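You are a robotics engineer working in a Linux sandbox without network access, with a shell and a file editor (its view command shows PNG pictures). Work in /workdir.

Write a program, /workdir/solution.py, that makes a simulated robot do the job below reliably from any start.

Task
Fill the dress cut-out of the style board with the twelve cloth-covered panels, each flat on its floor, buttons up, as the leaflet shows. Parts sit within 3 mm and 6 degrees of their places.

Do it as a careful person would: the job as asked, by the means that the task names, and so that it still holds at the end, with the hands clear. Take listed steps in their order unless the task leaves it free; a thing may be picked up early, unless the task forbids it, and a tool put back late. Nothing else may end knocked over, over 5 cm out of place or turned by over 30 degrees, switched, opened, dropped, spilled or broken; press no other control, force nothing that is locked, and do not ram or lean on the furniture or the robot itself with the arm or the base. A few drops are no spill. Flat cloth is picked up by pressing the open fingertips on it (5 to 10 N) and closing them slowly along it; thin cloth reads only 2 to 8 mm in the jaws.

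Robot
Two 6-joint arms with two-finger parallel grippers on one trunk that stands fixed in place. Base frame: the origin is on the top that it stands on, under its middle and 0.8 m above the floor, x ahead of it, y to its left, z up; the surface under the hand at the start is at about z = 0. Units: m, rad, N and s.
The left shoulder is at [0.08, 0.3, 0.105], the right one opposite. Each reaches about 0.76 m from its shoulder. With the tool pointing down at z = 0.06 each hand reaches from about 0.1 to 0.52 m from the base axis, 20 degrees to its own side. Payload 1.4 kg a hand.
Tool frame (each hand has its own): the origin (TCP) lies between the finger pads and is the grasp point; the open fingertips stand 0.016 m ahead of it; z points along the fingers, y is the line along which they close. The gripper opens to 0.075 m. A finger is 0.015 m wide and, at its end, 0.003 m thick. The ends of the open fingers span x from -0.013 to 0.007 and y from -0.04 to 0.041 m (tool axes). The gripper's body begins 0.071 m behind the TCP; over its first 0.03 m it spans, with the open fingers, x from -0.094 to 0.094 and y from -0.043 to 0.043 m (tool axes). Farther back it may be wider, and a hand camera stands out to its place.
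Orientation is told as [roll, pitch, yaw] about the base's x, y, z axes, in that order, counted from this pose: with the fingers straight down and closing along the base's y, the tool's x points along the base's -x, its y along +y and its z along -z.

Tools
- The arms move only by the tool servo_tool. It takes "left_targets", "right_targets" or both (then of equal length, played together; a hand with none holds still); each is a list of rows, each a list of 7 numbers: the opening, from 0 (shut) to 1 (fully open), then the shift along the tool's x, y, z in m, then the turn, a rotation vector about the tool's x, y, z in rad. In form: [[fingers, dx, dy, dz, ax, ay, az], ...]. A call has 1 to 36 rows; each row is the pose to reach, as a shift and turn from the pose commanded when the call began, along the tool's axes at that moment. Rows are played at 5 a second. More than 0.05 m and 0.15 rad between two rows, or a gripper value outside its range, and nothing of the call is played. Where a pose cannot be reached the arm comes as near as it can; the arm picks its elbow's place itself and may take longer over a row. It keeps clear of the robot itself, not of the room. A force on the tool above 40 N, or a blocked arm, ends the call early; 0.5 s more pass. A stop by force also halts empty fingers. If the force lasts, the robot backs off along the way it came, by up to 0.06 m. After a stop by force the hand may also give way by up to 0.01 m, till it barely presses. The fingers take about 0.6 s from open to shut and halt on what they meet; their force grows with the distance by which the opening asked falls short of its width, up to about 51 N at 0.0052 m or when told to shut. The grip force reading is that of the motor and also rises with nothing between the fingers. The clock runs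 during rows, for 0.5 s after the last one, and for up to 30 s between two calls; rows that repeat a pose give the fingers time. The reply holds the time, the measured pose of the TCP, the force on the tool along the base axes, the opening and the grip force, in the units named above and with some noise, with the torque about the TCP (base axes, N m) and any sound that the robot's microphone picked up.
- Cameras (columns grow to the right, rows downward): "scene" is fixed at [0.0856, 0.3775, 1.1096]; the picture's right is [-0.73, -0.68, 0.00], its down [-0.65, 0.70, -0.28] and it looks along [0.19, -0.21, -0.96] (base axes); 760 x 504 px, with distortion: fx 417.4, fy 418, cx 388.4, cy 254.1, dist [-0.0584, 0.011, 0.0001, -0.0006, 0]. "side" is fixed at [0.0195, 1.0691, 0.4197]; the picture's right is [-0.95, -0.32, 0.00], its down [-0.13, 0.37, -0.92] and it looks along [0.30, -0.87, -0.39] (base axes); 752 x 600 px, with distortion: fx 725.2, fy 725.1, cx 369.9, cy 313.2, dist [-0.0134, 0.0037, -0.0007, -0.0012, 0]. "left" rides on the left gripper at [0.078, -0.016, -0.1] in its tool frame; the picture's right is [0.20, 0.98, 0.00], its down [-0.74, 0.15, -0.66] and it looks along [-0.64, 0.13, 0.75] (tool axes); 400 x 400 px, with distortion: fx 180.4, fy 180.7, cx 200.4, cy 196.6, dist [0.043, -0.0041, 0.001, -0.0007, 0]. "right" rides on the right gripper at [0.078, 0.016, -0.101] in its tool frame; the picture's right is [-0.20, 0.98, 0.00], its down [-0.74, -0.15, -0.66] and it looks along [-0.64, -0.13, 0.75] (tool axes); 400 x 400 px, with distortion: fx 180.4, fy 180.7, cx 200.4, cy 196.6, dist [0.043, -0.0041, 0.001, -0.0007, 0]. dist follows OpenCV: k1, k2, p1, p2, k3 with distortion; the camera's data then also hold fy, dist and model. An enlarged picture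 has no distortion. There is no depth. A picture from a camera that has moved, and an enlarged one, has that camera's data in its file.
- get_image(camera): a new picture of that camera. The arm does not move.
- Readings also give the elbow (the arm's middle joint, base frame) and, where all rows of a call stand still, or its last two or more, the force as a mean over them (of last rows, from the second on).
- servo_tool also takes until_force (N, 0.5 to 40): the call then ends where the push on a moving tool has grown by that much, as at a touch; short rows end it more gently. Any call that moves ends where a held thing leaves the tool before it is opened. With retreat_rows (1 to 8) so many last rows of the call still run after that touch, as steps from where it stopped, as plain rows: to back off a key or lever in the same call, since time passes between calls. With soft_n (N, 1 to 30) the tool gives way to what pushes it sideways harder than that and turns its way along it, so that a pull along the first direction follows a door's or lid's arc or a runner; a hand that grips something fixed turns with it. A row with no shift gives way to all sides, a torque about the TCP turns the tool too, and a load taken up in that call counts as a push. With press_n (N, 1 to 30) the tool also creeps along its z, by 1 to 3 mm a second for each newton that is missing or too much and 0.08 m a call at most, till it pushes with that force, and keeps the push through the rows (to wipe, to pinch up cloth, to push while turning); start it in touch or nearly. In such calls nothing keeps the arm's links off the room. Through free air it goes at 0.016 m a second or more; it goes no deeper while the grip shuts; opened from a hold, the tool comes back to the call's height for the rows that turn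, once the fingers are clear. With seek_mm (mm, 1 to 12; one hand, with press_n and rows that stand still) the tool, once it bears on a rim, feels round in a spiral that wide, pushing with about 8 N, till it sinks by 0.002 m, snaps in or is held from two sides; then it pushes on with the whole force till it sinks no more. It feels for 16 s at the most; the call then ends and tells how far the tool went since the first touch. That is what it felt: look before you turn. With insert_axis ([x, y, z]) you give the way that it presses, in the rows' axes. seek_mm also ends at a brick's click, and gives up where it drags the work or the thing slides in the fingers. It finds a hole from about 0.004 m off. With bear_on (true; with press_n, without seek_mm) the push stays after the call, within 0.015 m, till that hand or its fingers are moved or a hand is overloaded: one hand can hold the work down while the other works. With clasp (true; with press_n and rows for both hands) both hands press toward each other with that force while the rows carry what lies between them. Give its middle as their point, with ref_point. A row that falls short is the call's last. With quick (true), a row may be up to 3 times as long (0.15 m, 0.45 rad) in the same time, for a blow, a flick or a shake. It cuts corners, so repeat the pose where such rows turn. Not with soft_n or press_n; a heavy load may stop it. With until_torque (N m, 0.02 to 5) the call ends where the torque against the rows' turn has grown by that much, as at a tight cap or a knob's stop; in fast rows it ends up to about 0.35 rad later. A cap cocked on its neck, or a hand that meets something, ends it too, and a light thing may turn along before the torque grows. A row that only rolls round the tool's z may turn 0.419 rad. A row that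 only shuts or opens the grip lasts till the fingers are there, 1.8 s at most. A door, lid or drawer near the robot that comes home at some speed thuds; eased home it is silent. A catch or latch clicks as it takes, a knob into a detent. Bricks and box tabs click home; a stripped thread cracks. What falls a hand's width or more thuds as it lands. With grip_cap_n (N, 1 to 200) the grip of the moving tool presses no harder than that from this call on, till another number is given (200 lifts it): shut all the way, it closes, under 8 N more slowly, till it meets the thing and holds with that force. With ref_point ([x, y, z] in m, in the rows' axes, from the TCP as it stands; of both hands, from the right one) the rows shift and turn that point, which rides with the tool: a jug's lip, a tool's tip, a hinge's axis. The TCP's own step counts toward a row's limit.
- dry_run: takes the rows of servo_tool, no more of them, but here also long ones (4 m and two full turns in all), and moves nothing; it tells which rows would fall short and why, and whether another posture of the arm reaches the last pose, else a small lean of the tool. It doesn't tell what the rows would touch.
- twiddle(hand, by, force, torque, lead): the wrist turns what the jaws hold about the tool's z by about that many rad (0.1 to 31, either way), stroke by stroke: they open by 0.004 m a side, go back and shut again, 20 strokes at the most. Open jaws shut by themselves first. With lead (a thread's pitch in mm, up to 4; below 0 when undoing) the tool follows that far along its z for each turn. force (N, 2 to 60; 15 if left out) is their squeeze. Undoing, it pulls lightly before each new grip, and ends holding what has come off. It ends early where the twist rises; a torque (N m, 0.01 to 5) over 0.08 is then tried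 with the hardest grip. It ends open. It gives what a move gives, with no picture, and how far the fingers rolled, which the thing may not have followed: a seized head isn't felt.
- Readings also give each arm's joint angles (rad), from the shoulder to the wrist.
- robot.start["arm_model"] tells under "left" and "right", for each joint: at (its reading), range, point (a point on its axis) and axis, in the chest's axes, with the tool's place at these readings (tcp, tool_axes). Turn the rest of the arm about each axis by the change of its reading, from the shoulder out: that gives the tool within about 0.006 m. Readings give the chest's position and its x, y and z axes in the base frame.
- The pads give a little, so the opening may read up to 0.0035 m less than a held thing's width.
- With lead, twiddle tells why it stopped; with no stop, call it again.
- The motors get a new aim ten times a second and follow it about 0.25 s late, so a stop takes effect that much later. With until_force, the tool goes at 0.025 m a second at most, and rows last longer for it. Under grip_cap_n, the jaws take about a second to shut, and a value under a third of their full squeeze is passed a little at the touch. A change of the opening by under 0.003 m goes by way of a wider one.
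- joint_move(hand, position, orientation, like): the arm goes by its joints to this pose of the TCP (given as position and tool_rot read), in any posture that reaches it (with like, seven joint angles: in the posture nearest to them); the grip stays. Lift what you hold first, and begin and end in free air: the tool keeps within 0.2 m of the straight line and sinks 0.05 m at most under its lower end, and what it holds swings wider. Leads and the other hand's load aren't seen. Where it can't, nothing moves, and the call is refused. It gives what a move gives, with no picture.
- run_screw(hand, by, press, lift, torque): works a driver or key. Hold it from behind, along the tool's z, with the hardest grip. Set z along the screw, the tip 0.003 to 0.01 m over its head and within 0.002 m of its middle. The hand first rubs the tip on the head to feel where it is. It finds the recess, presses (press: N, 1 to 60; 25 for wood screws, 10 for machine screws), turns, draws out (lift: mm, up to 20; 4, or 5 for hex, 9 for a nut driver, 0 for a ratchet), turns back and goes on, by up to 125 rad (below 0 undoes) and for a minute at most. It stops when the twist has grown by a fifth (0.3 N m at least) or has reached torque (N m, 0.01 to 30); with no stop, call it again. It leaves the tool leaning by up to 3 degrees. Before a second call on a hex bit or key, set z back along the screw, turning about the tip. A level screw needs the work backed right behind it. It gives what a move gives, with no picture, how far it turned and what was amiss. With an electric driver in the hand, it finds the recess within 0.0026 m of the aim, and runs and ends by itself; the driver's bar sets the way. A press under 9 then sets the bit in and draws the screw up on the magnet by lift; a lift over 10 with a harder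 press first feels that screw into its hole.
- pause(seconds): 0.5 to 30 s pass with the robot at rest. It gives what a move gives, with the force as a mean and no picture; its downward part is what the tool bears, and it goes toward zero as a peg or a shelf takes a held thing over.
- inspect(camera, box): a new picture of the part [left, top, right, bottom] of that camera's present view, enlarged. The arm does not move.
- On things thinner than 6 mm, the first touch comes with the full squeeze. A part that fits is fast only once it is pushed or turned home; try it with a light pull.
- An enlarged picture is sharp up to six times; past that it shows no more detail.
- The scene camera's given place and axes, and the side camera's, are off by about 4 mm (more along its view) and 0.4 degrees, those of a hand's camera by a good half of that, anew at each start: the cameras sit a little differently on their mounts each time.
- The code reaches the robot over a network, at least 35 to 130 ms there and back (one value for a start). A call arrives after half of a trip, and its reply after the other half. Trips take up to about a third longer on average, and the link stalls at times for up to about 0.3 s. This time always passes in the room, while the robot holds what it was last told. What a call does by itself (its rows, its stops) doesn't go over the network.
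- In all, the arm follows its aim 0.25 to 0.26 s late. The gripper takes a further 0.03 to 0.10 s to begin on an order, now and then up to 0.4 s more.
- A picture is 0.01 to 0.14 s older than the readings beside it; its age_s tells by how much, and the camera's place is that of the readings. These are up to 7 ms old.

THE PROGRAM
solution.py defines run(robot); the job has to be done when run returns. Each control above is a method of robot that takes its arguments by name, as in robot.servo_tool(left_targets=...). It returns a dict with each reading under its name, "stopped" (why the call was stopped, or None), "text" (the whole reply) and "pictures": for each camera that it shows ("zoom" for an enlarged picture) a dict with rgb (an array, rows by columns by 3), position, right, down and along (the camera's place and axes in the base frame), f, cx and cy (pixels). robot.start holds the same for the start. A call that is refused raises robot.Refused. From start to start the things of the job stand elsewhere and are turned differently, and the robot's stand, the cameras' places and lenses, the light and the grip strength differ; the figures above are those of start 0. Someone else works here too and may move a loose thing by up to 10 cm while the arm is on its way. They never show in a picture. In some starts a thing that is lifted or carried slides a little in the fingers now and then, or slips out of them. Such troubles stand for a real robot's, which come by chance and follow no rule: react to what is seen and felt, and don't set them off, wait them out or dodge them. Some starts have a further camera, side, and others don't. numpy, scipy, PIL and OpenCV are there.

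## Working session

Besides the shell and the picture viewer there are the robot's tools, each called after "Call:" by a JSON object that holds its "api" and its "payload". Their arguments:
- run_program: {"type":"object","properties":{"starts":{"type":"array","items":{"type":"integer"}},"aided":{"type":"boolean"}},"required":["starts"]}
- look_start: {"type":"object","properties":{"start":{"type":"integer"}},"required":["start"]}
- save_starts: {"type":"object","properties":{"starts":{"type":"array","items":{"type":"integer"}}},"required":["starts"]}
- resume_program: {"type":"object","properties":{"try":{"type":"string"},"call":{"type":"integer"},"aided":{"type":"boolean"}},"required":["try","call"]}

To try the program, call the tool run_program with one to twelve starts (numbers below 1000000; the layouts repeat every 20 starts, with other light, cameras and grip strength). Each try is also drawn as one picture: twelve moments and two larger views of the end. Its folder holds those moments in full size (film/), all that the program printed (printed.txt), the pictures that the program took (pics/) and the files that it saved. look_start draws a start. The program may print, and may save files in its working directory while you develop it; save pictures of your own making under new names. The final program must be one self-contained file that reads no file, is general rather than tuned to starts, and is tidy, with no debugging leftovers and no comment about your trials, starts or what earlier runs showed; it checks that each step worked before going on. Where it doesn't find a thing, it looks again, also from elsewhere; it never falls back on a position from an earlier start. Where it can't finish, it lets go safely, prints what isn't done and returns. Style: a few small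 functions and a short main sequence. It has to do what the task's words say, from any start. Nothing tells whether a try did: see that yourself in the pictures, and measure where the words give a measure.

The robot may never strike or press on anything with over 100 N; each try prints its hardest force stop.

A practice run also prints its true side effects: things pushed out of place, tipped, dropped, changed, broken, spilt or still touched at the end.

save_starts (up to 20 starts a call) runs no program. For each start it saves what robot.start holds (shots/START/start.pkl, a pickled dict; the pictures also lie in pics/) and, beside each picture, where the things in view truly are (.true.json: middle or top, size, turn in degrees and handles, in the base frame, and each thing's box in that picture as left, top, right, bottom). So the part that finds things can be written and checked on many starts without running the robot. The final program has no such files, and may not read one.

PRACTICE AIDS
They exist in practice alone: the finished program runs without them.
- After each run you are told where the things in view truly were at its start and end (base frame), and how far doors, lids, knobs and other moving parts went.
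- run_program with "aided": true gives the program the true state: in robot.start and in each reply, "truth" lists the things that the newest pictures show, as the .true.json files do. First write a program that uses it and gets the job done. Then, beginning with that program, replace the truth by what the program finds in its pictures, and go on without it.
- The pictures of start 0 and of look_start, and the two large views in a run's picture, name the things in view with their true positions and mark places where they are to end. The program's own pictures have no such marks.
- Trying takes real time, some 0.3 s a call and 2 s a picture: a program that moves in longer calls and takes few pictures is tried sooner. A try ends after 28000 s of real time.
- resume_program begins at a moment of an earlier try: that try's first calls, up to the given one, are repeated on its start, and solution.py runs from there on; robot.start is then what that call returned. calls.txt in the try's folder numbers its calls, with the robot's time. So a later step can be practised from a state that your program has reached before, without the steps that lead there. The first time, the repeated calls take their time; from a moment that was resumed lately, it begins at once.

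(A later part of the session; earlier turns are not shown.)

View /workdir/pics/m6.png

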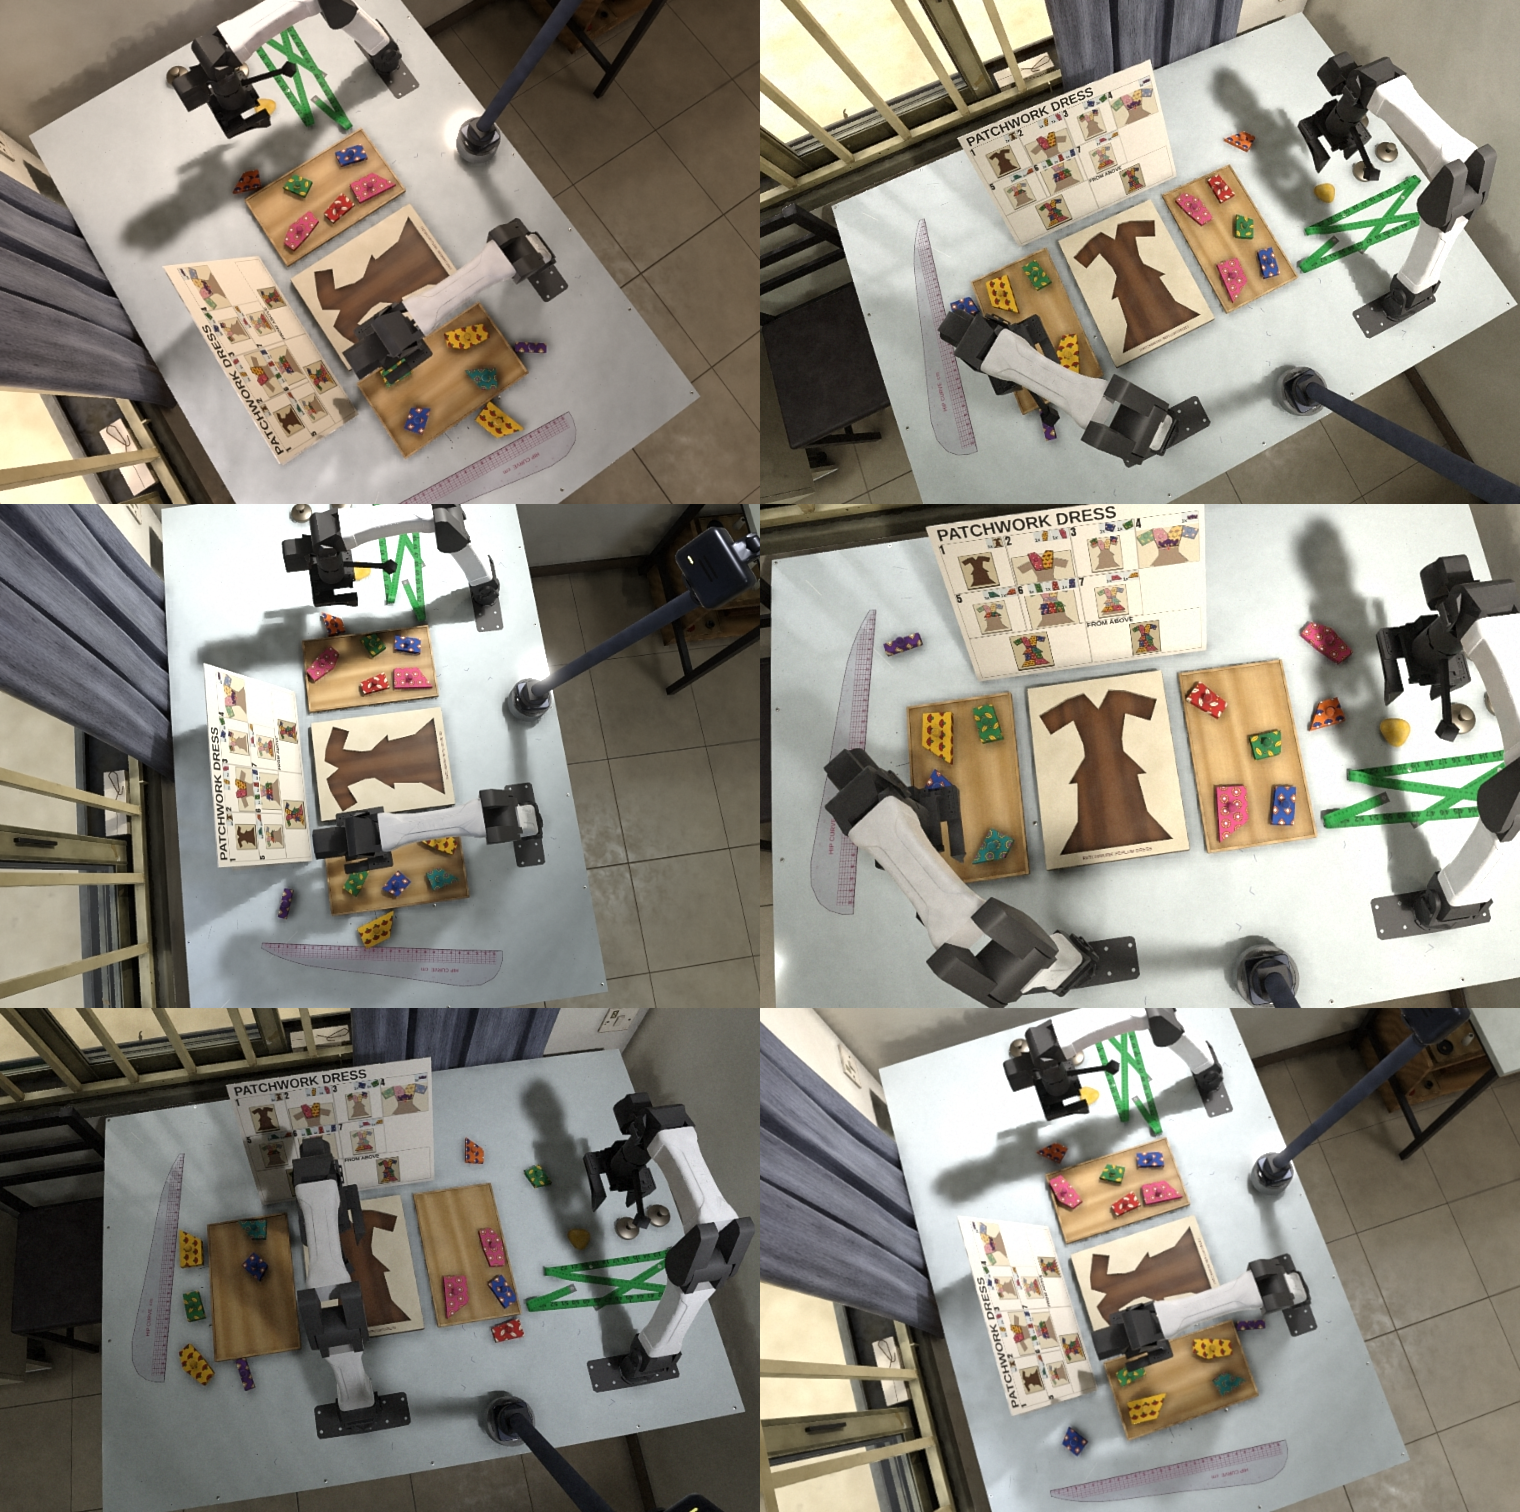

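```bash
cd /workdir; cat > solution.py <<'E'
import numpy as np, pickle
def run(robot):
    out=[]
    for box in [(165,0,455,185),(170,10,300,100),(290,0,450,100),(185,75,300,180),(280,70,420,170),(250,160,440,375),(270,170,400,255),(430,270,520,350)]:
        r=robot.inspect(camera='scene',box=list(box))
        p=r['pictures']['zoom']
        print(box,r['text'],{a:(b if a!='rgb' else b.shape) for a,b in p.items()}, [k for k in r])
    print(r.get('truth'))
    print([m for m in dir(robot) if not m.startswith('_')])
E
```

```text
(no output)
```

Call:
{"api": "run_program", "payload": {"starts": [9], "aided": true}}

```text
start 9: the program ran to its end; ended at 1 s after 8 calls; force stops 0; side effects: none; picture: runs/003_start9/film.png
truly, at the start (base frame, m): dress style board middle [0.382, 0.21, 0.011], turned -90.0 degrees; pink bodice panel middle [0.558, -0.219, 0.015], turned -61.0 degrees; yellow bodice panel middle [0.333, 0.599, 0.015], turned -57.0 degrees; green sleeve panel middle [0.381, -0.07, 0.024], turned -110.0 degrees; blue sleeve panel middle [0.383, 0.497, 0.024], turned -115.0 degrees; purple waistband panel middle [0.668, 0.553, 0.015], turned -79.0 degrees; orange peplum panel middle [0.424, -0.186, 0.015], turned -82.0 degrees; teal peplum panel middle [0.264, 0.417, 0.024], turned 146.0 degrees; blue gore panel middle [0.27, -0.081, 0.024], turned -100.0 degrees; red gore panel middle [0.474, 0.016, 0.024], turned 136.0 degrees; green gore panel middle [0.489, 0.406, 0.024], turned -85.0 degrees; yellow flounce panel middle [0.474, 0.498, 0.024], turned -5.0 degrees; pink flounce panel middle [0.269, 0.007, 0.024], turned 174.0 degrees; yellow tailor chalk middle [0.376, -0.312, 0.004], turned -70.0 degrees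; pattern weight middle [0.38, -0.43, 0.02], turned -90.0 degrees; first panel board middle [0.382, 0.457, 0.007], turned -90.0 degrees
truly, at the end (base frame, m): dress style board middle [0.382, 0.21, 0.011], turned -90.0 degrees; pink bodice panel middle [0.558, -0.219, 0.015], turned -61.0 degrees; yellow bodice panel middle [0.333, 0.599, 0.015], turned -57.0 degrees; green sleeve panel middle [0.381, -0.07, 0.024], turned -110.0 degrees; blue sleeve panel middle [0.383, 0.497, 0.024], turned -115.0 degrees; purple waistband panel middle [0.668, 0.553, 0.015], turned -79.0 degrees; orange peplum panel middle [0.424, -0.186, 0.015], turned -82.0 degrees; teal peplum panel middle [0.264, 0.417, 0.024], turned 146.0 degrees; blue gore panel middle [0.27, -0.081, 0.024], turned -100.0 degrees; red gore panel middle [0.474, 0.016, 0.024], turned 136.0 degrees; green gore panel middle [0.489, 0.406, 0.024], turned -85.0 degrees; yellow flounce panel middle [0.474, 0.498, 0.024], turned -5.0 degrees; pink flounce panel middle [0.269, 0.007, 0.024], turned 174.0 degrees; yellow tailor chalk middle [0.376, -0.312, 0.004], turned -70.0 degrees; pattern weight middle [0.38, -0.43, 0.02], turned -90.0 degrees; first panel board middle [0.382, 0.457, 0.007], turned -90.0 degrees
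5, 760, 3)} ['stopped', 'text', '6.29 times; it has an f, cx and cy of its own', 'truth', 'pictures']
[{'name': 'dress style board', 'centre': [0.382, 0.21, 0.011], 'size': [0.244, 0.324, 0.021], 'yaw': -90.0, 'tilt': 0, 'foot_top_z': [0.0, 0.021]}, {'name': 'pink bodice panel', 'centre': [0.558, -0.219, 0.015], 'size': [0.051, 0.092, 0.03], 'yaw': -61.0, 'tilt': 0, 'foot_top_z': [0.0, 0.03]}, {'name': 'yellow bodice panel', 'centre': [0.333, 0.599, 0.015], 'size': [0.051, 0.092, 0.03], 'yaw': -57.0, 'tilt': 0, 'foot_top_z': [0.0, 0.03]}, {'name': 'green sleeve panel', 'centre': [0.381, -0.07, 0.024], 'size': [0.058, 0.061, 0.03], 'yaw': -110.0, 'tilt': 0, 'foot_top_z': [0.009, 0.039]}, {'name': 'blue sleeve panel', 'centre': [0.383, 0.497, 0.024], 'size': [0.058, 0.061, 0.03], 'yaw': -115.0, 'tilt': 0, 'foot_top_z': [0.009, 0.039]}, {'name': 'purple waistband panel', 'centre': [0.668, 0.553, 0.015], 'size': [0.067, 0.021, 0.03], 'yaw': -79.0, 'tilt': 0, 'foot_top_z': [0.0, 0.03]}, {'name': 'orange peplum panel', 'centre': [0.424, -0.186, 0.015], 'size': [0.066, 0.044, 0.03], 'yaw': -82.0, 'tilt': 0, 'foot_top_z': [0.0, 0.03]}, {'name': 'teal peplum panel', 'centre': [0.264, 0.417, 0.024], 'size': [0.066, 0.044, 0.03], 'yaw': 146.0, 'tilt': 0, 'foot_top_z': [0.009, 0.039]}, {'name': 'blue gore panel', 'centre': [0.27, -0.081, 0.024], 'size': [0.043, 0.065, 0.03], 'yaw': -100.0, 'tilt': 0, 'foot_top_z': [0.009, 0.039]}, {'name': 'red gore panel', 'centre': [0.474, 0.016, 0.024], 'size': [0.041, 0.065, 0.03], 'yaw': 136.0, 'tilt': 0, 'foot_top_z': [0.009, 0.039]}, {'name': 'green gore panel', 'centre': [0.489, 0.406, 0.024], 'size': [0.043, 0.065, 0.03], 'yaw': -85.0, 'tilt': 0, 'foot_top_z': [0.009, 0.039]}, {'name': 'yellow flounce panel', 'centre': [0.474, 0.498, 0.024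], 'size': [0.095, 0.051, 0.03], 'yaw': -5.0, 'tilt': 0, 'foot_top_z': [0.009, 0.039]}, {'name': 'pink flounce panel', 'centre': [0.269, 0.007, 0.024], 'size': [0.095, 0.051, 0.03], 'yaw': 174.0, 'tilt': 0, 'foot_top_z': [0.009, 0.039]}, {'name': 'yellow tailor chalk', 'centre': [0.376, -0.312, 0.004], 'size': [0.053, 0.055, 0.008], 'yaw': -70.0, 'tilt': 0, 'foot_top_z': [0.0, 0.008]}, {'name': 'pattern weight', 'centre': [0.38, -0.43, 0.02], 'size': [0.056, 0.056, 0.039], 'yaw': -90.0, 'tilt': 0, 'foot_top_z': [0.0, 0.039]}, {'name': 'first panel board', 'centre': [0.382, 0.457, 0.007], 'size': [0.19, 0.325, 0.013], 'yaw': -90.0, 'tilt': 0, 'foot_top_z': [0.0, 0.013]}]
['Refused', 'start']
```

```bash
cd /workdir/runs/003_start9; ls . pics film; cat calls.txt; head -c 1500 printed.txt
```

```text
.:
calls.txt
film
film.png
pics
printed.txt
solution.py

film:
00_0s.png
01_0s.png
02_0s.png
03_0s.png
04_0s.png
05_0s.png
06_1s.png
07_1s.png
08_1s.png
09_1s.png
10_1s.png
11_1s.png

pics:
000_left.json
000_left.png
000_right.json
000_right.png
000_scene.json
000_scene.png
000_side.json
000_side.png
001_zoom.json
001_zoom.png
002_zoom.json
002_zoom.png
003_zoom.json
003_zoom.png
004_zoom.json
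004_zoom.png
005_zoom.json
005_zoom.png
006_zoom.json
006_zoom.png
007_zoom.json
007_zoom.png
008_zoom.json
008_zoom.png
1 0.1 s inspect
2 0.1 s inspect
3 0.2 s inspect
4 0.3 s inspect
5 0.3 s inspect
6 0.4 s inspect
7 0.5 s inspect
8 0.6 s inspect
(165, 0, 455, 185) 2.58 times; it has an f, cx and cy of its own {'position': array([0.1303, 0.1622, 1.1052]), 'right': array([-0.1392, -0.9903,  0.    ]), 'down': array([-0.963 ,  0.1354, -0.2329]), 'along': array([ 0.2306, -0.0324, -0.9725]), 'f': 1668.3, 'cx': 585.9, 'cy': 674.3, 'age_s': 0.046, 'rgb': (505, 760, 3)} ['stopped', 'text', '2.58 times; it has an f, cx and cy of its own', 'truth', 'pictures']
(170, 10, 300, 100) 5.44 times; it has an f, cx and cy of its own {'position': array([0.1303, 0.1622, 1.1052]), 'right': array([-0.1392, -0.9903,  0.    ]), 'down': array([-0.963 ,  0.1354, -0.2329]), 'along': array([ 0.2306, -0.0324, -0.9725]), 'f': 3511.3, 'cx': 1223.6, 'cy': 1344.9, 'age_s': 0.05, 'rgb': (505, 760, 3)} ['stopped', 'text', '5.44 times; it has an f, cx and cy of its own', 'truth', 'pictures']
(290, 0, 450, 100) 4.70 times; it has an f, cx and cy of its own {'position': array([0.1303, 0.1622, 1.1052]), 'right': array([-0.1392, -0.9903,  0.    ]), 'down': array([-0.963 ,  0.1354, -0.2329]), 'along': array([ 0.2306, -0.0324, -0.9725]), 'f': 3036.5, 'cx': 467.1, 'cy': 1217.9, 'age_s': 0.043, 'rgb': (505, 760, 3)} ['stopped', 'text', '4.70 times; it has an f, cx and cy of its own', 'truth', 'pictures']
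(185, 75, 300, 180) 4.74 times; it has an f, cx and cy of its own {'position': array([0.1303, 0.1622, 1.1052]), 'right': array([-0.1392, -0.9903,  0.    ]), 'down': array([-0.963 ,  0.1354, -0.2329]), 'along': array([ 0.2306, -0.0324, -0.9725]), 'f': 3059.6, 'c
```

View /workdir/runs/003_start9/pics/001_zoom.png

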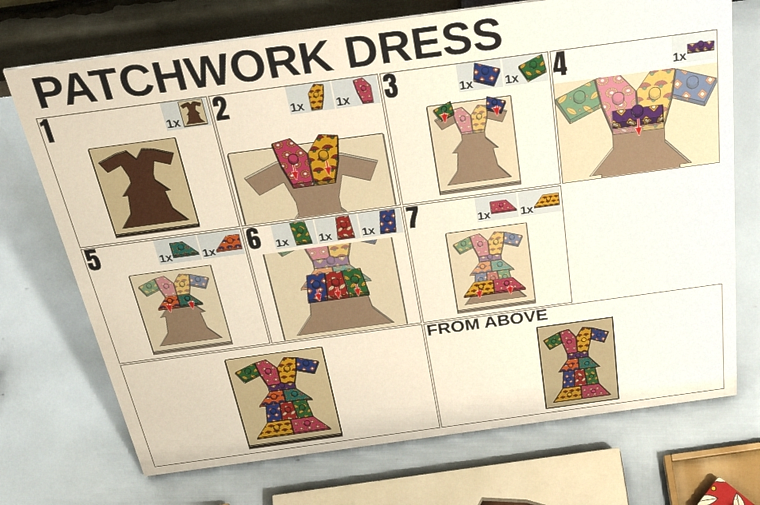

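View /workdir/runs/003_start9/pics/005_zoom.png

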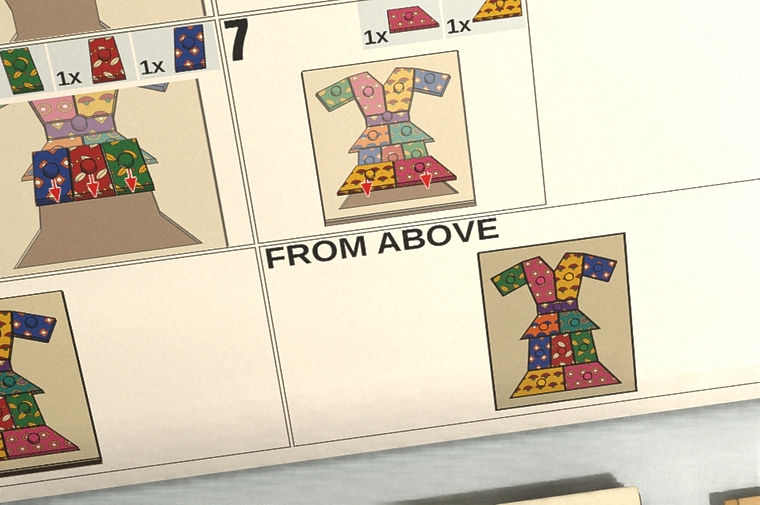

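View /workdir/runs/003_start9/pics/007_zoom.png

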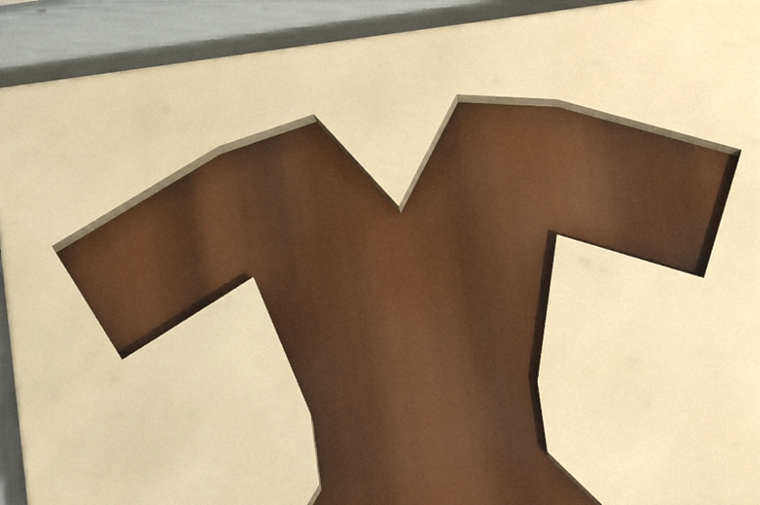

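View /workdir/runs/003_start9/pics/008_zoom.png

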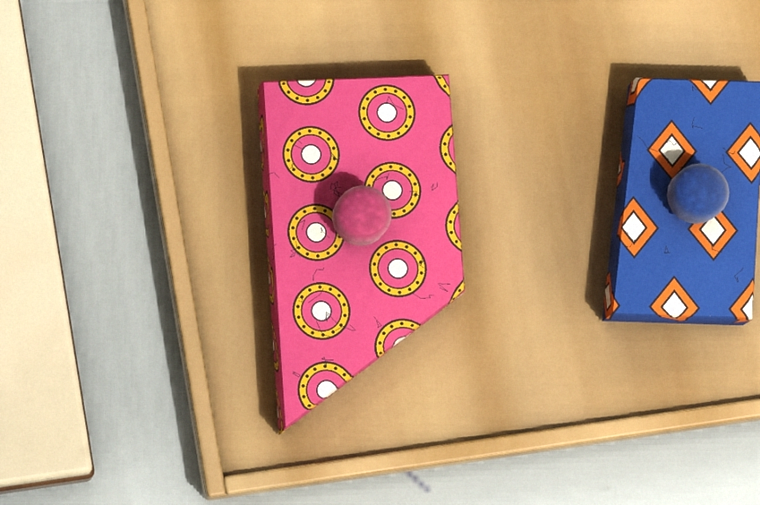

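```bash
cd /workdir; cat > solution.py <<'E'
import numpy as np, pickle, cv2
def proj(p,X):
    R=np.array([p['right'],p['down'],p['along']]); c=(np.atleast_2d(X)-p['position'])@R.T
    K=np.array([[p['f'],0,p['cx']],[0,p.get('fy',p['f']),p['cy']],[0,0,1]])
    return cv2.projectPoints(c,np.zeros(3),np.zeros(3),K,np.array(p.get('dist',np.zeros(5))))[0][:,0]
def run(robot):
    out=[]
    S=robot.start
    for t in S['truth']:
        n=t['name']
        if n.endswith('panel'):
            for cam,h in (('scene',42),('side',50)):
                u,v=proj(S['pictures'][cam],np.array(t['centre']))[0]
                try: r=robot.inspect(camera=cam,box=[int(u-h),int(v-h),int(u+h),int(v+h)])
                except robot.Refused as e: print(n,e); continue
                out.append((n,cam,t,r['pictures']['zoom']))
        if n.startswith('dress'):
            for dx,dy,h in ((0,0,115),(.11,.04,50),(.11,-.04,50),(0,0,50),(-.11,.04,50),(-.11,-.04,50)):
                for cam in ('scene','side'):
                    u,v=proj(S['pictures'][cam],np.array(t['centre'])+[dx,dy,0])[0]
                    r=robot.inspect(camera=cam,box=[int(u-h),int(v-h),int(u+h),int(v+h)])
                    out.append((n,cam,t,r['pictures']['zoom']))
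    pickle.dump(out,open('zooms.pkl','wb'))
E
```

```text
(no output)
```

Call:
{"api": "run_program", "payload": {"starts": [9,15,18], "aided": true}}

```text
start 9: the program ran to its end; ended at 3 s after 36 calls; force stops 0; side effects: none; picture: runs/004_start9/film.png
truly, at the start (base frame, m): dress style board middle [0.382, 0.21, 0.011], turned -90.0 degrees; pink bodice panel middle [0.558, -0.219, 0.015], turned -61.0 degrees; yellow bodice panel middle [0.333, 0.599, 0.015], turned -57.0 degrees; green sleeve panel middle [0.381, -0.07, 0.024], turned -110.0 degrees; blue sleeve panel middle [0.383, 0.497, 0.024], turned -115.0 degrees; purple waistband panel middle [0.668, 0.553, 0.015], turned -79.0 degrees; orange peplum panel middle [0.424, -0.186, 0.015], turned -82.0 degrees; teal peplum panel middle [0.264, 0.417, 0.024], turned 146.0 degrees; blue gore panel middle [0.27, -0.081, 0.024], turned -100.0 degrees; red gore panel middle [0.474, 0.016, 0.024], turned 136.0 degrees; green gore panel middle [0.489, 0.406, 0.024], turned -85.0 degrees; yellow flounce panel middle [0.474, 0.498, 0.024], turned -5.0 degrees; pink flounce panel middle [0.269, 0.007, 0.024], turned 174.0 degrees; yellow tailor chalk middle [0.376, -0.312, 0.004], turned -70.0 degrees; pattern weight middle [0.38, -0.43, 0.02], turned -90.0 degrees; first panel board middle [0.382, 0.457, 0.007], turned -90.0 degrees
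truly, at the end (base frame, m): dress style board middle [0.382, 0.21, 0.011], turned -90.0 degrees; pink bodice panel middle [0.558, -0.219, 0.015], turned -61.0 degrees; yellow bodice panel middle [0.333, 0.599, 0.015], turned -57.0 degrees; green sleeve panel middle [0.381, -0.07, 0.024], turned -110.0 degrees; blue sleeve panel middle [0.383, 0.497, 0.024], turned -115.0 degrees; purple waistband panel middle [0.668, 0.553, 0.015], turned -79.0 degrees; orange peplum panel middle [0.424, -0.186, 0.015], turned -82.0 degrees; teal peplum panel middle [0.264, 0.417, 0.024], turned 146.0 degrees; blue gore panel middle [0.27, -0.081, 0.024], turned -100.0 degrees; red gore panel middle [0.474, 0.016, 0.024], turned 136.0 degrees; green gore panel middle [0.489, 0.406, 0.024], turned -85.0 degrees; yellow flounce panel middle [0.474, 0.498, 0.024], turned -5.0 degrees; pink flounce panel middle [0.269, 0.007, 0.024], turned 174.0 degrees; yellow tailor chalk middle [0.376, -0.312, 0.004], turned -70.0 degrees; pattern weight middle [0.38, -0.43, 0.02], turned -90.0 degrees; first panel board middle [0.382, 0.457, 0.007], turned -90.0 degrees

start 15: the program ran to its end; ended at 5 s after 36 calls; force stops 0; side effects: none; picture: runs/004_start15/film.png
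truly, at the start (base frame, m): dress style board middle [0.332, 0.21, 0.011], turned -90.0 degrees; pink bodice panel middle [0.426, 0.008, 0.024], turned -84.0 degrees; yellow bodice panel middle [0.414, 0.582, 0.015], turned 88.0 degrees; green sleeve panel middle [0.329, -0.075, 0.024], turned -55.0 degrees; blue sleeve panel middle [0.333, 0.497, 0.024], turned -115.0 degrees; purple waistband panel middle [0.26, 0.411, 0.024], turned -29.0 degrees; orange peplum panel middle [0.43, -0.078, 0.024], turned -10.0 degrees; teal peplum panel middle [0.127, 0.424, 0.015], turned -166.0 degrees; blue gore panel middle [0.23, -0.082, 0.024], turned -100.0 degrees; red gore panel middle [0.495, -0.224, 0.015], turned 94.0 degrees; green gore panel middle [0.439, 0.406, 0.024], turned -85.0 degrees; yellow flounce panel middle [0.424, 0.498, 0.024], turned -5.0 degrees; pink flounce panel middle [0.228, 0.006, 0.024], turned 174.0 degrees; yellow tailor chalk middle [0.326, -0.312, 0.004], turned -70.0 degrees; first panel board middle [0.332, 0.457, 0.007], turned -90.0 degrees; pattern weight middle [0.33, -0.43, 0.02], turned -90.0 degrees
truly, at the end (base frame, m): dress style board middle [0.332, 0.21, 0.011], turned -90.0 degrees; pink bodice panel middle [0.426, 0.008, 0.024], turned -84.0 degrees; yellow bodice panel middle [0.414, 0.582, 0.015], turned 88.0 degrees; green sleeve panel middle [0.329, -0.075, 0.024], turned -55.0 degrees; blue sleeve panel middle [0.333, 0.497, 0.024], turned -115.0 degrees; purple waistband panel middle [0.26, 0.411, 0.024], turned -29.0 degrees; orange peplum panel middle [0.43, -0.078, 0.024], turned -10.0 degrees; teal peplum panel middle [0.127, 0.424, 0.015], turned -166.0 degrees; blue gore panel middle [0.23, -0.082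, 0.024], turned -100.0 degrees; red gore panel middle [0.495, -0.224, 0.015], turned 94.0 degrees; green gore panel middle [0.439, 0.406, 0.024], turned -85.0 degrees; yellow flounce panel middle [0.424, 0.498, 0.024], turned -5.0 degrees; pink flounce panel middle [0.228, 0.006, 0.024], turned 174.0 degrees; yellow tailor chalk middle [0.326, -0.312, 0.004], turned -70.0 degrees; first panel board middle [0.332, 0.457, 0.007], turned -90.0 degrees; pattern weight middle [0.33, -0.43, 0.02], turned -90.0 degrees
yellow bodice panel 612 is not a number from 0 to 600

start 18: the program ran to its end; ended at 4 s after 36 calls; force stops 0; side effects: none; picture: runs/004_start18/film.png
truly, at the start (base frame, m): dress style board middle [0.332, 0.06, 0.011], turned -90.0 degrees; pink bodice panel middle [0.426, -0.142, 0.024], turned -84.0 degrees; yellow bodice panel middle [0.24, 0.26, 0.024], turned -98.0 degrees; green sleeve panel middle [0.333, -0.244, 0.024], turned 33.0 degrees; blue sleeve panel middle [0.333, 0.347, 0.024], turned -115.0 degrees; purple waistband panel middle [0.141, 0.234, 0.015], turned 59.0 degrees; orange peplum panel middle [0.48, -0.3, 0.015], turned -41.0 degrees; teal peplum panel middle [0.216, 0.448, 0.015], turned 146.0 degrees; blue gore panel middle [0.208, -0.243, 0.024], turned -176.0 degrees; red gore panel middle [0.325, -0.14, 0.024], turned -78.0 degrees; green gore panel middle [0.44, 0.256, 0.024], turned -85.0 degrees; yellow flounce panel middle [0.424, 0.348, 0.024], turned -5.0 degrees; pink flounce panel middle [0.228, -0.144, 0.024], turned 174.0 degrees; first panel board middle [0.332, 0.307, 0.007], turned -90.0 degrees; second panel board middle [0.332, -0.187, 0.007], turned -90.0 degrees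; yellow tailor chalk middle [0.326, -0.462, 0.004], turned -70.0 degrees
truly, at the end (base frame, m): dress style board middle [0.332, 0.06, 0.011], turned -90.0 degrees; pink bodice panel middle [0.426, -0.142, 0.024], turned -84.0 degrees; yellow bodice panel middle [0.24, 0.26, 0.024], turned -98.0 degrees; green sleeve panel middle [0.333, -0.244, 0.024], turned 33.0 degrees; blue sleeve panel middle [0.333, 0.347, 0.024], turned -115.0 degrees; purple waistband panel middle [0.141, 0.234, 0.015], turned 59.0 degrees; orange peplum panel middle [0.48, -0.3, 0.015], turned -41.0 degrees; teal peplum panel middle [0.216, 0.448, 0.015], turned 146.0 degrees; blue gore panel middle [0.208, -0.243, 0.024], turned -176.0 degrees; red gore panel middle [0.325, -0.14, 0.024], turned -78.0 degrees; green gore panel middle [0.44, 0.256, 0.024], turned -85.0 degrees; yellow flounce panel middle [0.424, 0.348, 0.024], turned -5.0 degrees; pink flounce panel middle [0.228, -0.144, 0.024], turned 174.0 degrees; first panel board middle [0.332, 0.307, 0.007], turned -90.0 degrees; second panel board middle [0.332, -0.187, 0.007], turned -90.0 degrees; yellow tailor chalk middle [0.326, -0.462, 0.004], turned -70.0 degrees
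```

```bash
cd /workdir; ls runs runs/*start15
```

```text
runs:
002_start1
003_start9
004_start15
004_start18
004_start9

runs/004_start15:
calls.txt
film
film.png
pics
printed.txt
solution.py
zooms.pkl
```

```bash
cd /workdir; mkdir -p dev; cat > dev/rect0.py <<'E'
import numpy as np,pickle,cv2
def rect(p,c,yaw,z,half,res):
    n=int(2*half/res); g=(np.arange(n)-n/2+.5)*res
    u,v=np.meshgrid(g,-g); ca,sa=np.cos(yaw),np.sin(yaw)
    X=np.stack([c[0]+ca*u-sa*v,c[1]+sa*u+ca*v,u*0+z],-1)
    R=np.array([p['right'],p['down'],p['along']]); q=(X-p['position'])@R.T
    return cv2.remap(p['rgb'],(p['f']*q[...,0]/q[...,2]+p['cx']).astype('f4'),(p['f']*q[...,1]/q[...,2]+p['cy']).astype('f4'),cv2.INTER_CUBIC)
if __name__=='__main__':
    D=pickle.load(open('runs/004_start18/zooms.pkl','rb'))
    D9=pickle.load(open('runs/004_start9/zooms.pkl','rb'))
    ims=[]
    for (n,cam,t,p),b in zip(D9,D):
        if cam=='scene' and n.endswith('panel'):
            if n.startswith(('yellow bod','blue sl')): n,cam,t,p=[d for d in pickle.load(open('runs/004_start15/zooms.pkl','rb')) if d[0]==n][0]
            ims.append(rect(p,t['centre'],np.radians(t['yaw']),t['foot_top_z'][0]+.016,.06,.12/330))
    cv2.imwrite('pics/a.png',np.vstack([np.hstack(ims[i:i+4]) for i in (0,4,8)])[...,::-1])
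    D=pickle.load(open('runs/004_start9/zooms.pkl','rb'))
    ims=[p['rgb'][120:480,100:650] for n,cam,t,p in D if cam=='side' and n.startswith(('blue gore','pink','green sl'))]
    cv2.imwrite('pics/b.png',np.vstack([np.hstack(ims[i:i+2]) for i in (0,2)])[...,::-1])
E
python3 dev/rect0.py
```

```text
(no output)
```

View /workdir/pics/a.png

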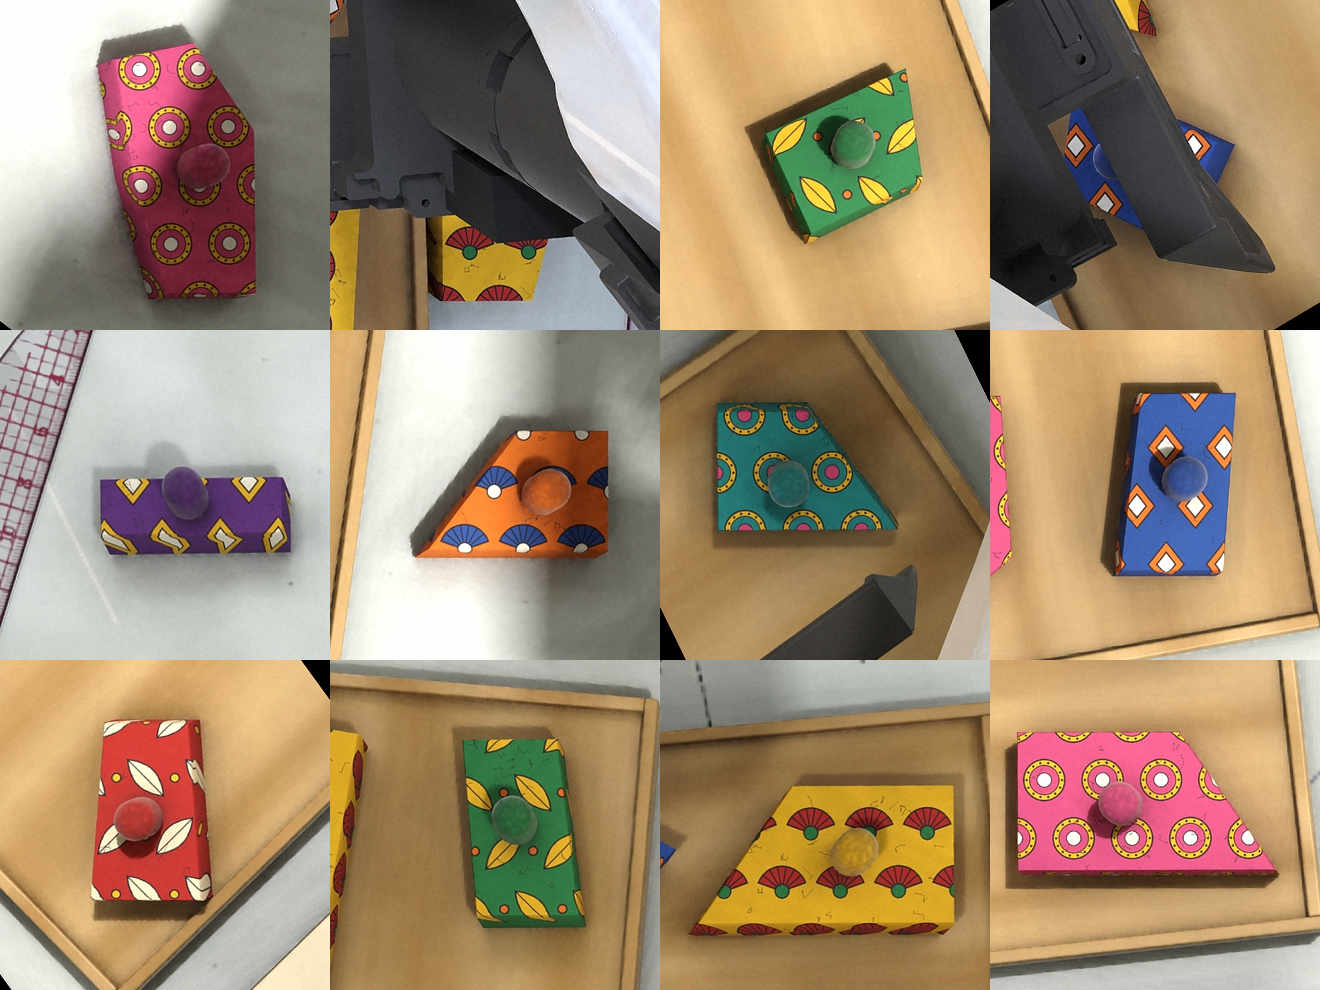

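View /workdir/pics/b.png

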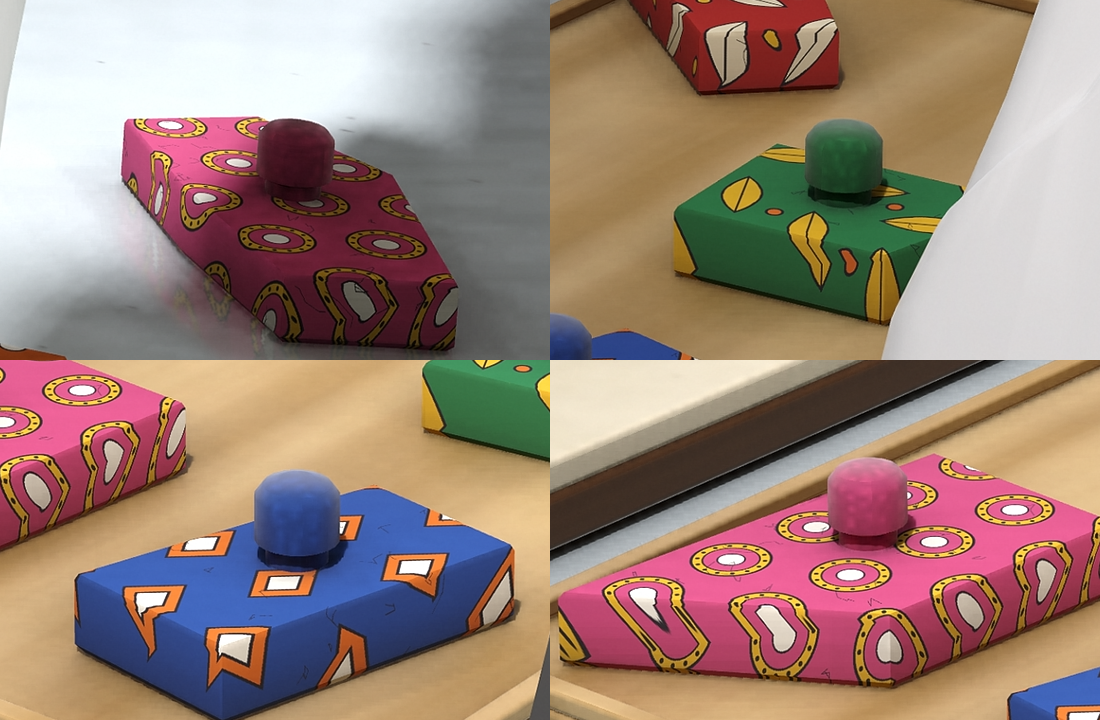

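```bash
cd /workdir; cat > dev/board0.py <<'E'
import sys; sys.path.insert(0,'dev')
from rect0 import *
np.set_printoptions(precision=2,suppress=True,linewidth=200)
for s in (9,15,18):
    D=pickle.load(open(f'runs/004_start{s}/zooms.pkl','rb'))
    L=[d for d in D if d[0].startswith('dress') and d[1]=='scene']
    res=.0002; half=.18
    im=None
    for n,cam,t,p in L:
        r=rect(p,t['centre'],np.radians(t['yaw']),.021,half,res)
        q=dict(p); q['rgb']=np.full_like(p['rgb'],255); m=cv2.erode(rect(q,t['centre'],np.radians(t['yaw']),.021,half,res),np.ones((9,9)))>250
        im=r if im is None else np.where(m,r,im)
    if s==9: cv2.imwrite('pics/a.png',cv2.resize(im[:,200:-200],None,fx=.5,fy=.5,interpolation=cv2.INTER_AREA)[...,::-1])
    g=im[...,2].astype('f4'); ref=np.median(g[800:1000,400:450])
    m=(g<.85*ref).astype('u1'); m=cv2.morphologyEx(m,cv2.MORPH_OPEN,np.ones((3,3)))
    _,lab=cv2.connectedComponents(m); m=(lab==lab[900,900]).astype('u1')
    c=max(cv2.findContours(m,cv2.RETR_EXTERNAL,cv2.CHAIN_APPROX_NONE)[0],key=len)
    a=cv2.approxPolyDP(c,4,True)[:,0]
    print(((a-899.5)*.2*[1,-1]).T)
E
python3 dev/board0.py
python3 - <<'E'
import pickle,cv2,numpy as np
D=pickle.load(open('/workdir/runs/004_start18/zooms.pkl','rb'))
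L=[d[3]['rgb'] for d in D if d[0].startswith('dress') and d[1]=='side']
cv2.imwrite('/workdir/pics/b.png',np.hstack([L[2],L[5]])[100:500,:,::-1])
E
```

```text
[[ 120.1  -85.7 -118.5 -119.5 -118.3 -117.7 -118.9 -120.3 -118.7 -119.9 -118.5 -120.7 -121.3 -125.5 -126.3 -128.5 -127.5 -127.7 -129.5 -128.7 -130.3 -129.7 -130.7 -130.5 -131.9 -131.5 -132.5 -131.3
  -133.1 -132.7 -134.7 -133.3 -134.3 -132.9 -134.3 -134.1 -133.1 -134.3 -134.3 -133.1 -133.1 -134.3 -133.1 -134.5 -133.1 -134.1 -132.7 -134.7 -132.3 -132.5 -134.5 -132.7 -132.3 -130.9 -131.9 -130.3
  -131.5 -130.1 -132.7 -132.7 -130.1 -129.5 -131.3 -132.9 -133.5 -131.5 -133.1 -134.7 -133.1 -133.3 -134.7 -134.1 -135.1 -133.9 -134.7 -133.7 -134.7 -133.7 -135.7 -133.7 -135.1 -133.7 -135.3 -133.7
  -135.1 -133.5 -135.7 -133.9 -135.3 -133.7 -135.1 -134.1 -134.7 -132.7 -134.7 -134.1 -135.7 -136.7 -141.7 -143.7 -146.5 -179.9 -179.9  -32.1  -28.1  -29.5  -28.1  -28.5  -27.5  -26.7  -24.9  -26.1
   -22.3  -22.7  -20.9  -16.9  -17.7  -12.1   -9.9   -7.1   -6.3   -4.5   -2.9   -3.9  128.1  130.3  130.9  129.5  130.3  129.1  -10.5  -26.7  -22.9  -22.9  -24.3  -22.7  -22.9  -21.1  -19.5  -18.7
   -17.9  -16.5  -15.1  -16.1  -17.1  -18.3  -19.5  -20.5  -21.3  -23.9  -24.3  -26.3  -24.7  -25.7  -25.1  -26.3  -25.3  -25.9  -35.5  105.5   69.3   61.1   77.1   43.1   42.9   54.9   96.7  113.5
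    60.5   30.3    8.7  -13.5  -43.1  -96.3  -79.3  -37.3  -25.3  -25.1  -58.9  -43.3  -50.5  -61.9  -61.1  -62.3  -63.1  -65.3  -65.9  -64.1  -65.3  -69.5  -69.7  -72.1  -71.9  -73.3  -73.9  -75.7
   -75.5  -78.7  -77.1  -80.5  -81.1  -81.5  -80.1  -83.1  -84.7  -85.1  -87.5  -88.3  -86.5  -86.5  -87.9  -89.5  -93.1  -93.5  -94.7  -96.1  -95.5  -96.9  -96.9  -99.5  -99.5 -101.5 -100.9 -102.5
  -104.3 -103.5 -105.7 -106.9 -107.9 -109.3 -110.7 -111.5  124.1]
 [ 167.9  167.9  166.5  136.1  101.9  -58.7  -74.5  -75.1  -76.3  -79.1  -80.5  -84.7  -83.3  -83.9  -80.5  -80.3  -80.1  -73.7  -71.5  -70.5  -69.9  -68.1  -68.3  -70.5  -70.7  -66.9  -66.5  -65.3
   -62.3  -59.3  -57.1  -56.5  -51.3  -45.9  -44.5  -40.7  -40.1  -39.1  -29.7  -27.3  -23.9  -22.5  -21.5  -19.5  -17.5  -13.3  -12.5  -10.7   -9.3   -5.1   -4.9   -2.5    6.7    6.9    9.3   11.1
    13.5   14.7   15.7   17.5   18.7   20.3   21.7   19.3   24.9   26.3   27.1   34.1   39.1   42.9   42.9   47.5   49.3   50.5   53.7   60.9   64.1   65.5   66.9   69.7   70.9   72.1   72.7   73.3
    73.9   87.3   93.7   95.1   97.3  113.1  114.3  114.5  123.5  133.1  136.5  138.7  140.5  150.3  159.1  159.5  163.1  163.7 -179.7 -179.7 -178.1 -176.7 -176.9 -175.1 -176.5 -175.5 -176.3 -174.1
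  -170.7 -167.9 -166.1 -165.9 -164.9 -165.1 -163.5 -163.9 -162.7 -163.9 -162.7 -161.7 -160.9 -159.3  -11.7  146.7 -156.9 -158.9 -159.7 -158.7 -154.9 -152.5 -152.3 -151.9 -147.3 -151.9 -151.7 -148.3
  -151.7 -151.9 -146.5 -146.3 -149.3 -146.3 -146.5 -149.3 -146.3 -146.3 -148.5 -148.5 -144.7 -143.9 -142.1 -142.1 -140.9 -139.3 -138.9 -137.9  -85.9  -20.5  -19.9   24.5   47.1   91.3   71.9  110.1
   133.7  139.5  106.9  139.3  133.3  108.7   70.9   90.5   46.5   24.5  -20.5  -20.9  -85.7 -102.7  -98.7  -95.7  -97.1  -97.1  -96.3  -96.5  -95.7  -97.1  -95.7  -95.5  -94.1  -94.7  -93.1  -93.1
   -91.5  -91.7  -93.3  -94.7  -93.3  -95.1  -96.1  -96.1  -93.5  -95.5  -95.7  -94.7  -94.9  -93.5  -94.1  -92.3  -94.7  -93.1  -94.1  -93.3  -94.9  -94.3  -95.7  -93.3  -95.1  -95.1  -96.1  -97.1
   -94.9  -94.3  -94.9  -93.9  -95.9  -95.9  -86.9  160.3  162.9]]
[[-179.9 -179.9  -58.7  -59.1  -56.9  -58.3  -57.9  -59.7  -59.5  -58.5  -59.5  -57.1  -56.7  -55.5  -55.5  -53.9  -53.5  -40.5  -39.1  -36.1  -33.1  -33.3  -31.7  -30.7  -32.1  -30.1  -25.3  -27.1
   -26.5  -15.7   -5.5   -5.3   -2.5   -3.9   14.9   16.7   15.5   16.3   19.7   77.1   77.1   80.7  117.1  118.7  118.1  119.3  118.3  119.3  118.3  118.3  119.5  118.3  119.3  118.3  118.1  118.3
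   119.5  118.3  119.5  118.3  118.1  119.5  118.5  119.3  118.3  118.3  119.5  118.3  119.3  118.3  119.1  118.3  119.5  118.3  119.5  118.1  118.3  119.5  118.3  119.1  118.1  119.3  118.3  119.3
   118.3  118.1  118.3  119.5  118.3  119.5  118.3  118.3  119.5  118.3  118.3  119.5  118.3  119.3  118.3  118.3  119.3  118.3  118.3  119.5  118.3  119.5  118.3  118.3  119.5  118.3  119.3  118.3
   119.1  117.5  116.7  111.7  -39.9  -70.1  -71.7  -70.3  -71.1  -68.5  -67.3  -68.9  -67.5  -66.3  -79.1   91.7   55.7   47.9   63.7   29.7   29.7   41.9   83.9  100.7   47.9   17.3   -4.5  -26.5
   -56.9 -110.1  -93.1  -51.3  -50.3  -38.9  -38.9  -72.9  -57.1  -62.7  -62.5  -65.1  -65.3  -66.3  -67.3  -69.3  -69.9  -68.9  -70.5  -72.5  -71.7  -73.7  -73.9  -77.1  -79.9  -80.9  -83.3  -81.9
   -87.9  -87.1  -88.3  -88.5  -92.1  -95.5  -96.3  -96.7  -98.5  -97.5  -99.7  -99.9 -102.9 -102.3 -104.5 -105.1 -106.5 -108.1 -111.5 -111.1 -113.1 -115.3 -119.3 -119.5 -121.9 -123.1 -120.7 -119.7
  -122.7 -124.9 -125.5 -123.5  112.9  110.3  105.7 -129.5 -130.9 -129.9 -130.9 -133.1 -132.1 -134.9 -135.7 -131.7 -136.1 -140.1 -138.5 -139.1 -136.7 -140.1 -139.5 -141.7 -140.7 -141.9 -140.9 -142.9
  -144.7 -146.1 -144.7 -146.3 -145.1 -146.1 -145.3 -146.3 -145.1 -146.9 -145.5 -146.9 -145.7 -146.5 -145.3 -146.7 -145.7 -146.3 -145.3 -146.7 -144.9 -145.9 -144.3 -145.9 -144.7 -146.1 -145.5 -146.7
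  -145.1 -148.3 -149.7 -157.3]
 [ 166.9 -179.7 -179.7 -177.1 -175.5 -174.5 -172.3 -171.7 -170.3 -170.7 -166.5 -166.1 -164.7 -165.5 -164.3 -165.7 -164.1 -162.7 -163.7 -161.7 -162.7 -160.9 -160.5 -160.9 -161.9 -160.7 -160.7 -161.5
  -162.1 -160.5 -160.5 -161.9 -161.7 -160.7 -160.5 -160.7 -161.3 -161.9 -160.5 -160.7 -161.7 -160.5 -160.5 -155.1 -141.5 -140.3 -138.1 -134.9 -133.3 -122.1 -121.3 -118.7 -115.3 -115.1 -107.7 -102.7
  -102.9  -99.1  -97.3  -94.5  -83.7  -82.9  -77.9  -76.5  -75.9  -63.7  -61.9  -59.7  -56.7  -55.1  -53.1  -43.3  -42.5  -40.1  -37.1  -33.9  -23.1  -22.3  -19.9  -15.3   -2.3   -1.1    1.7    4.5
     4.9   16.1   18.7   19.3   22.3   23.3   27.3   39.5   40.7   43.3   60.3   61.9   64.5   67.1   67.3   68.7   68.3   73.1   92.5   93.5   97.1   99.1  101.9  113.9  115.7  118.3  120.5  123.5
   137.3  161.5 -157.5 -158.5 -158.1 -156.5 -155.3 -155.3 -154.3 -152.5 -143.7 -141.5 -141.1 -137.3 -136.7 -136.7  -84.1  -18.5  -17.9   26.9   49.1   93.5   73.9  112.1  136.1  142.1  109.5  142.3
   136.5  112.5   74.1   93.7   92.3   49.1   27.1  -17.5  -18.5  -61.5  -56.1  -57.5  -54.9  -56.1  -53.1  -52.3  -50.7  -49.7  -48.1  -48.1  -46.5  -47.9  -44.9  -45.7  -44.3  -41.9  -42.1  -40.1
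   -34.9  -33.5  -34.5  -32.5  -33.7  -32.7  -34.1  -32.1  -30.9  -29.1  -30.9  -28.5  -26.9  -24.1  -24.5  -23.1  -25.5  -23.9  -23.9  -22.7  -20.9  -22.1  -20.5  -21.7  -22.1  -20.9  -21.5  -19.7
   -19.5  -14.9  163.9  165.1  164.9  168.9  169.7  170.1  124.3  111.7   -1.3   -0.3   -1.9   -1.3   -2.9   -5.1   -7.3   -6.7   -5.7   -4.3   -2.9   -1.7    0.5    1.9    3.1    3.5    9.7   12.7
    11.1   15.5   17.7   27.5   28.5   30.3   33.7   34.1   37.1   41.3   46.3   53.1   55.3   70.3   72.1   80.3   80.5   85.9   88.3   94.5  101.7  106.5  107.9  123.7  124.7  131.9  137.3  137.7
   139.5  148.5  155.9  166.3]]
[[-106.5  -89.7  -47.9  -35.7  -35.9  -69.9  -53.9  -61.9  -98.1   93.7   57.9   50.1   65.9   32.3   32.1   44.3   86.1  102.9   50.1   20.1   -1.9  -23.3  -53.5]
 [ 106.7   68.5   88.1   41.9   21.9  -22.7  -23.5  -88.5 -140.7 -140.9  -88.7  -23.5  -22.9   21.7   43.1   87.9   68.3  106.5  130.5  136.3  104.1  136.5  130.7]]
```

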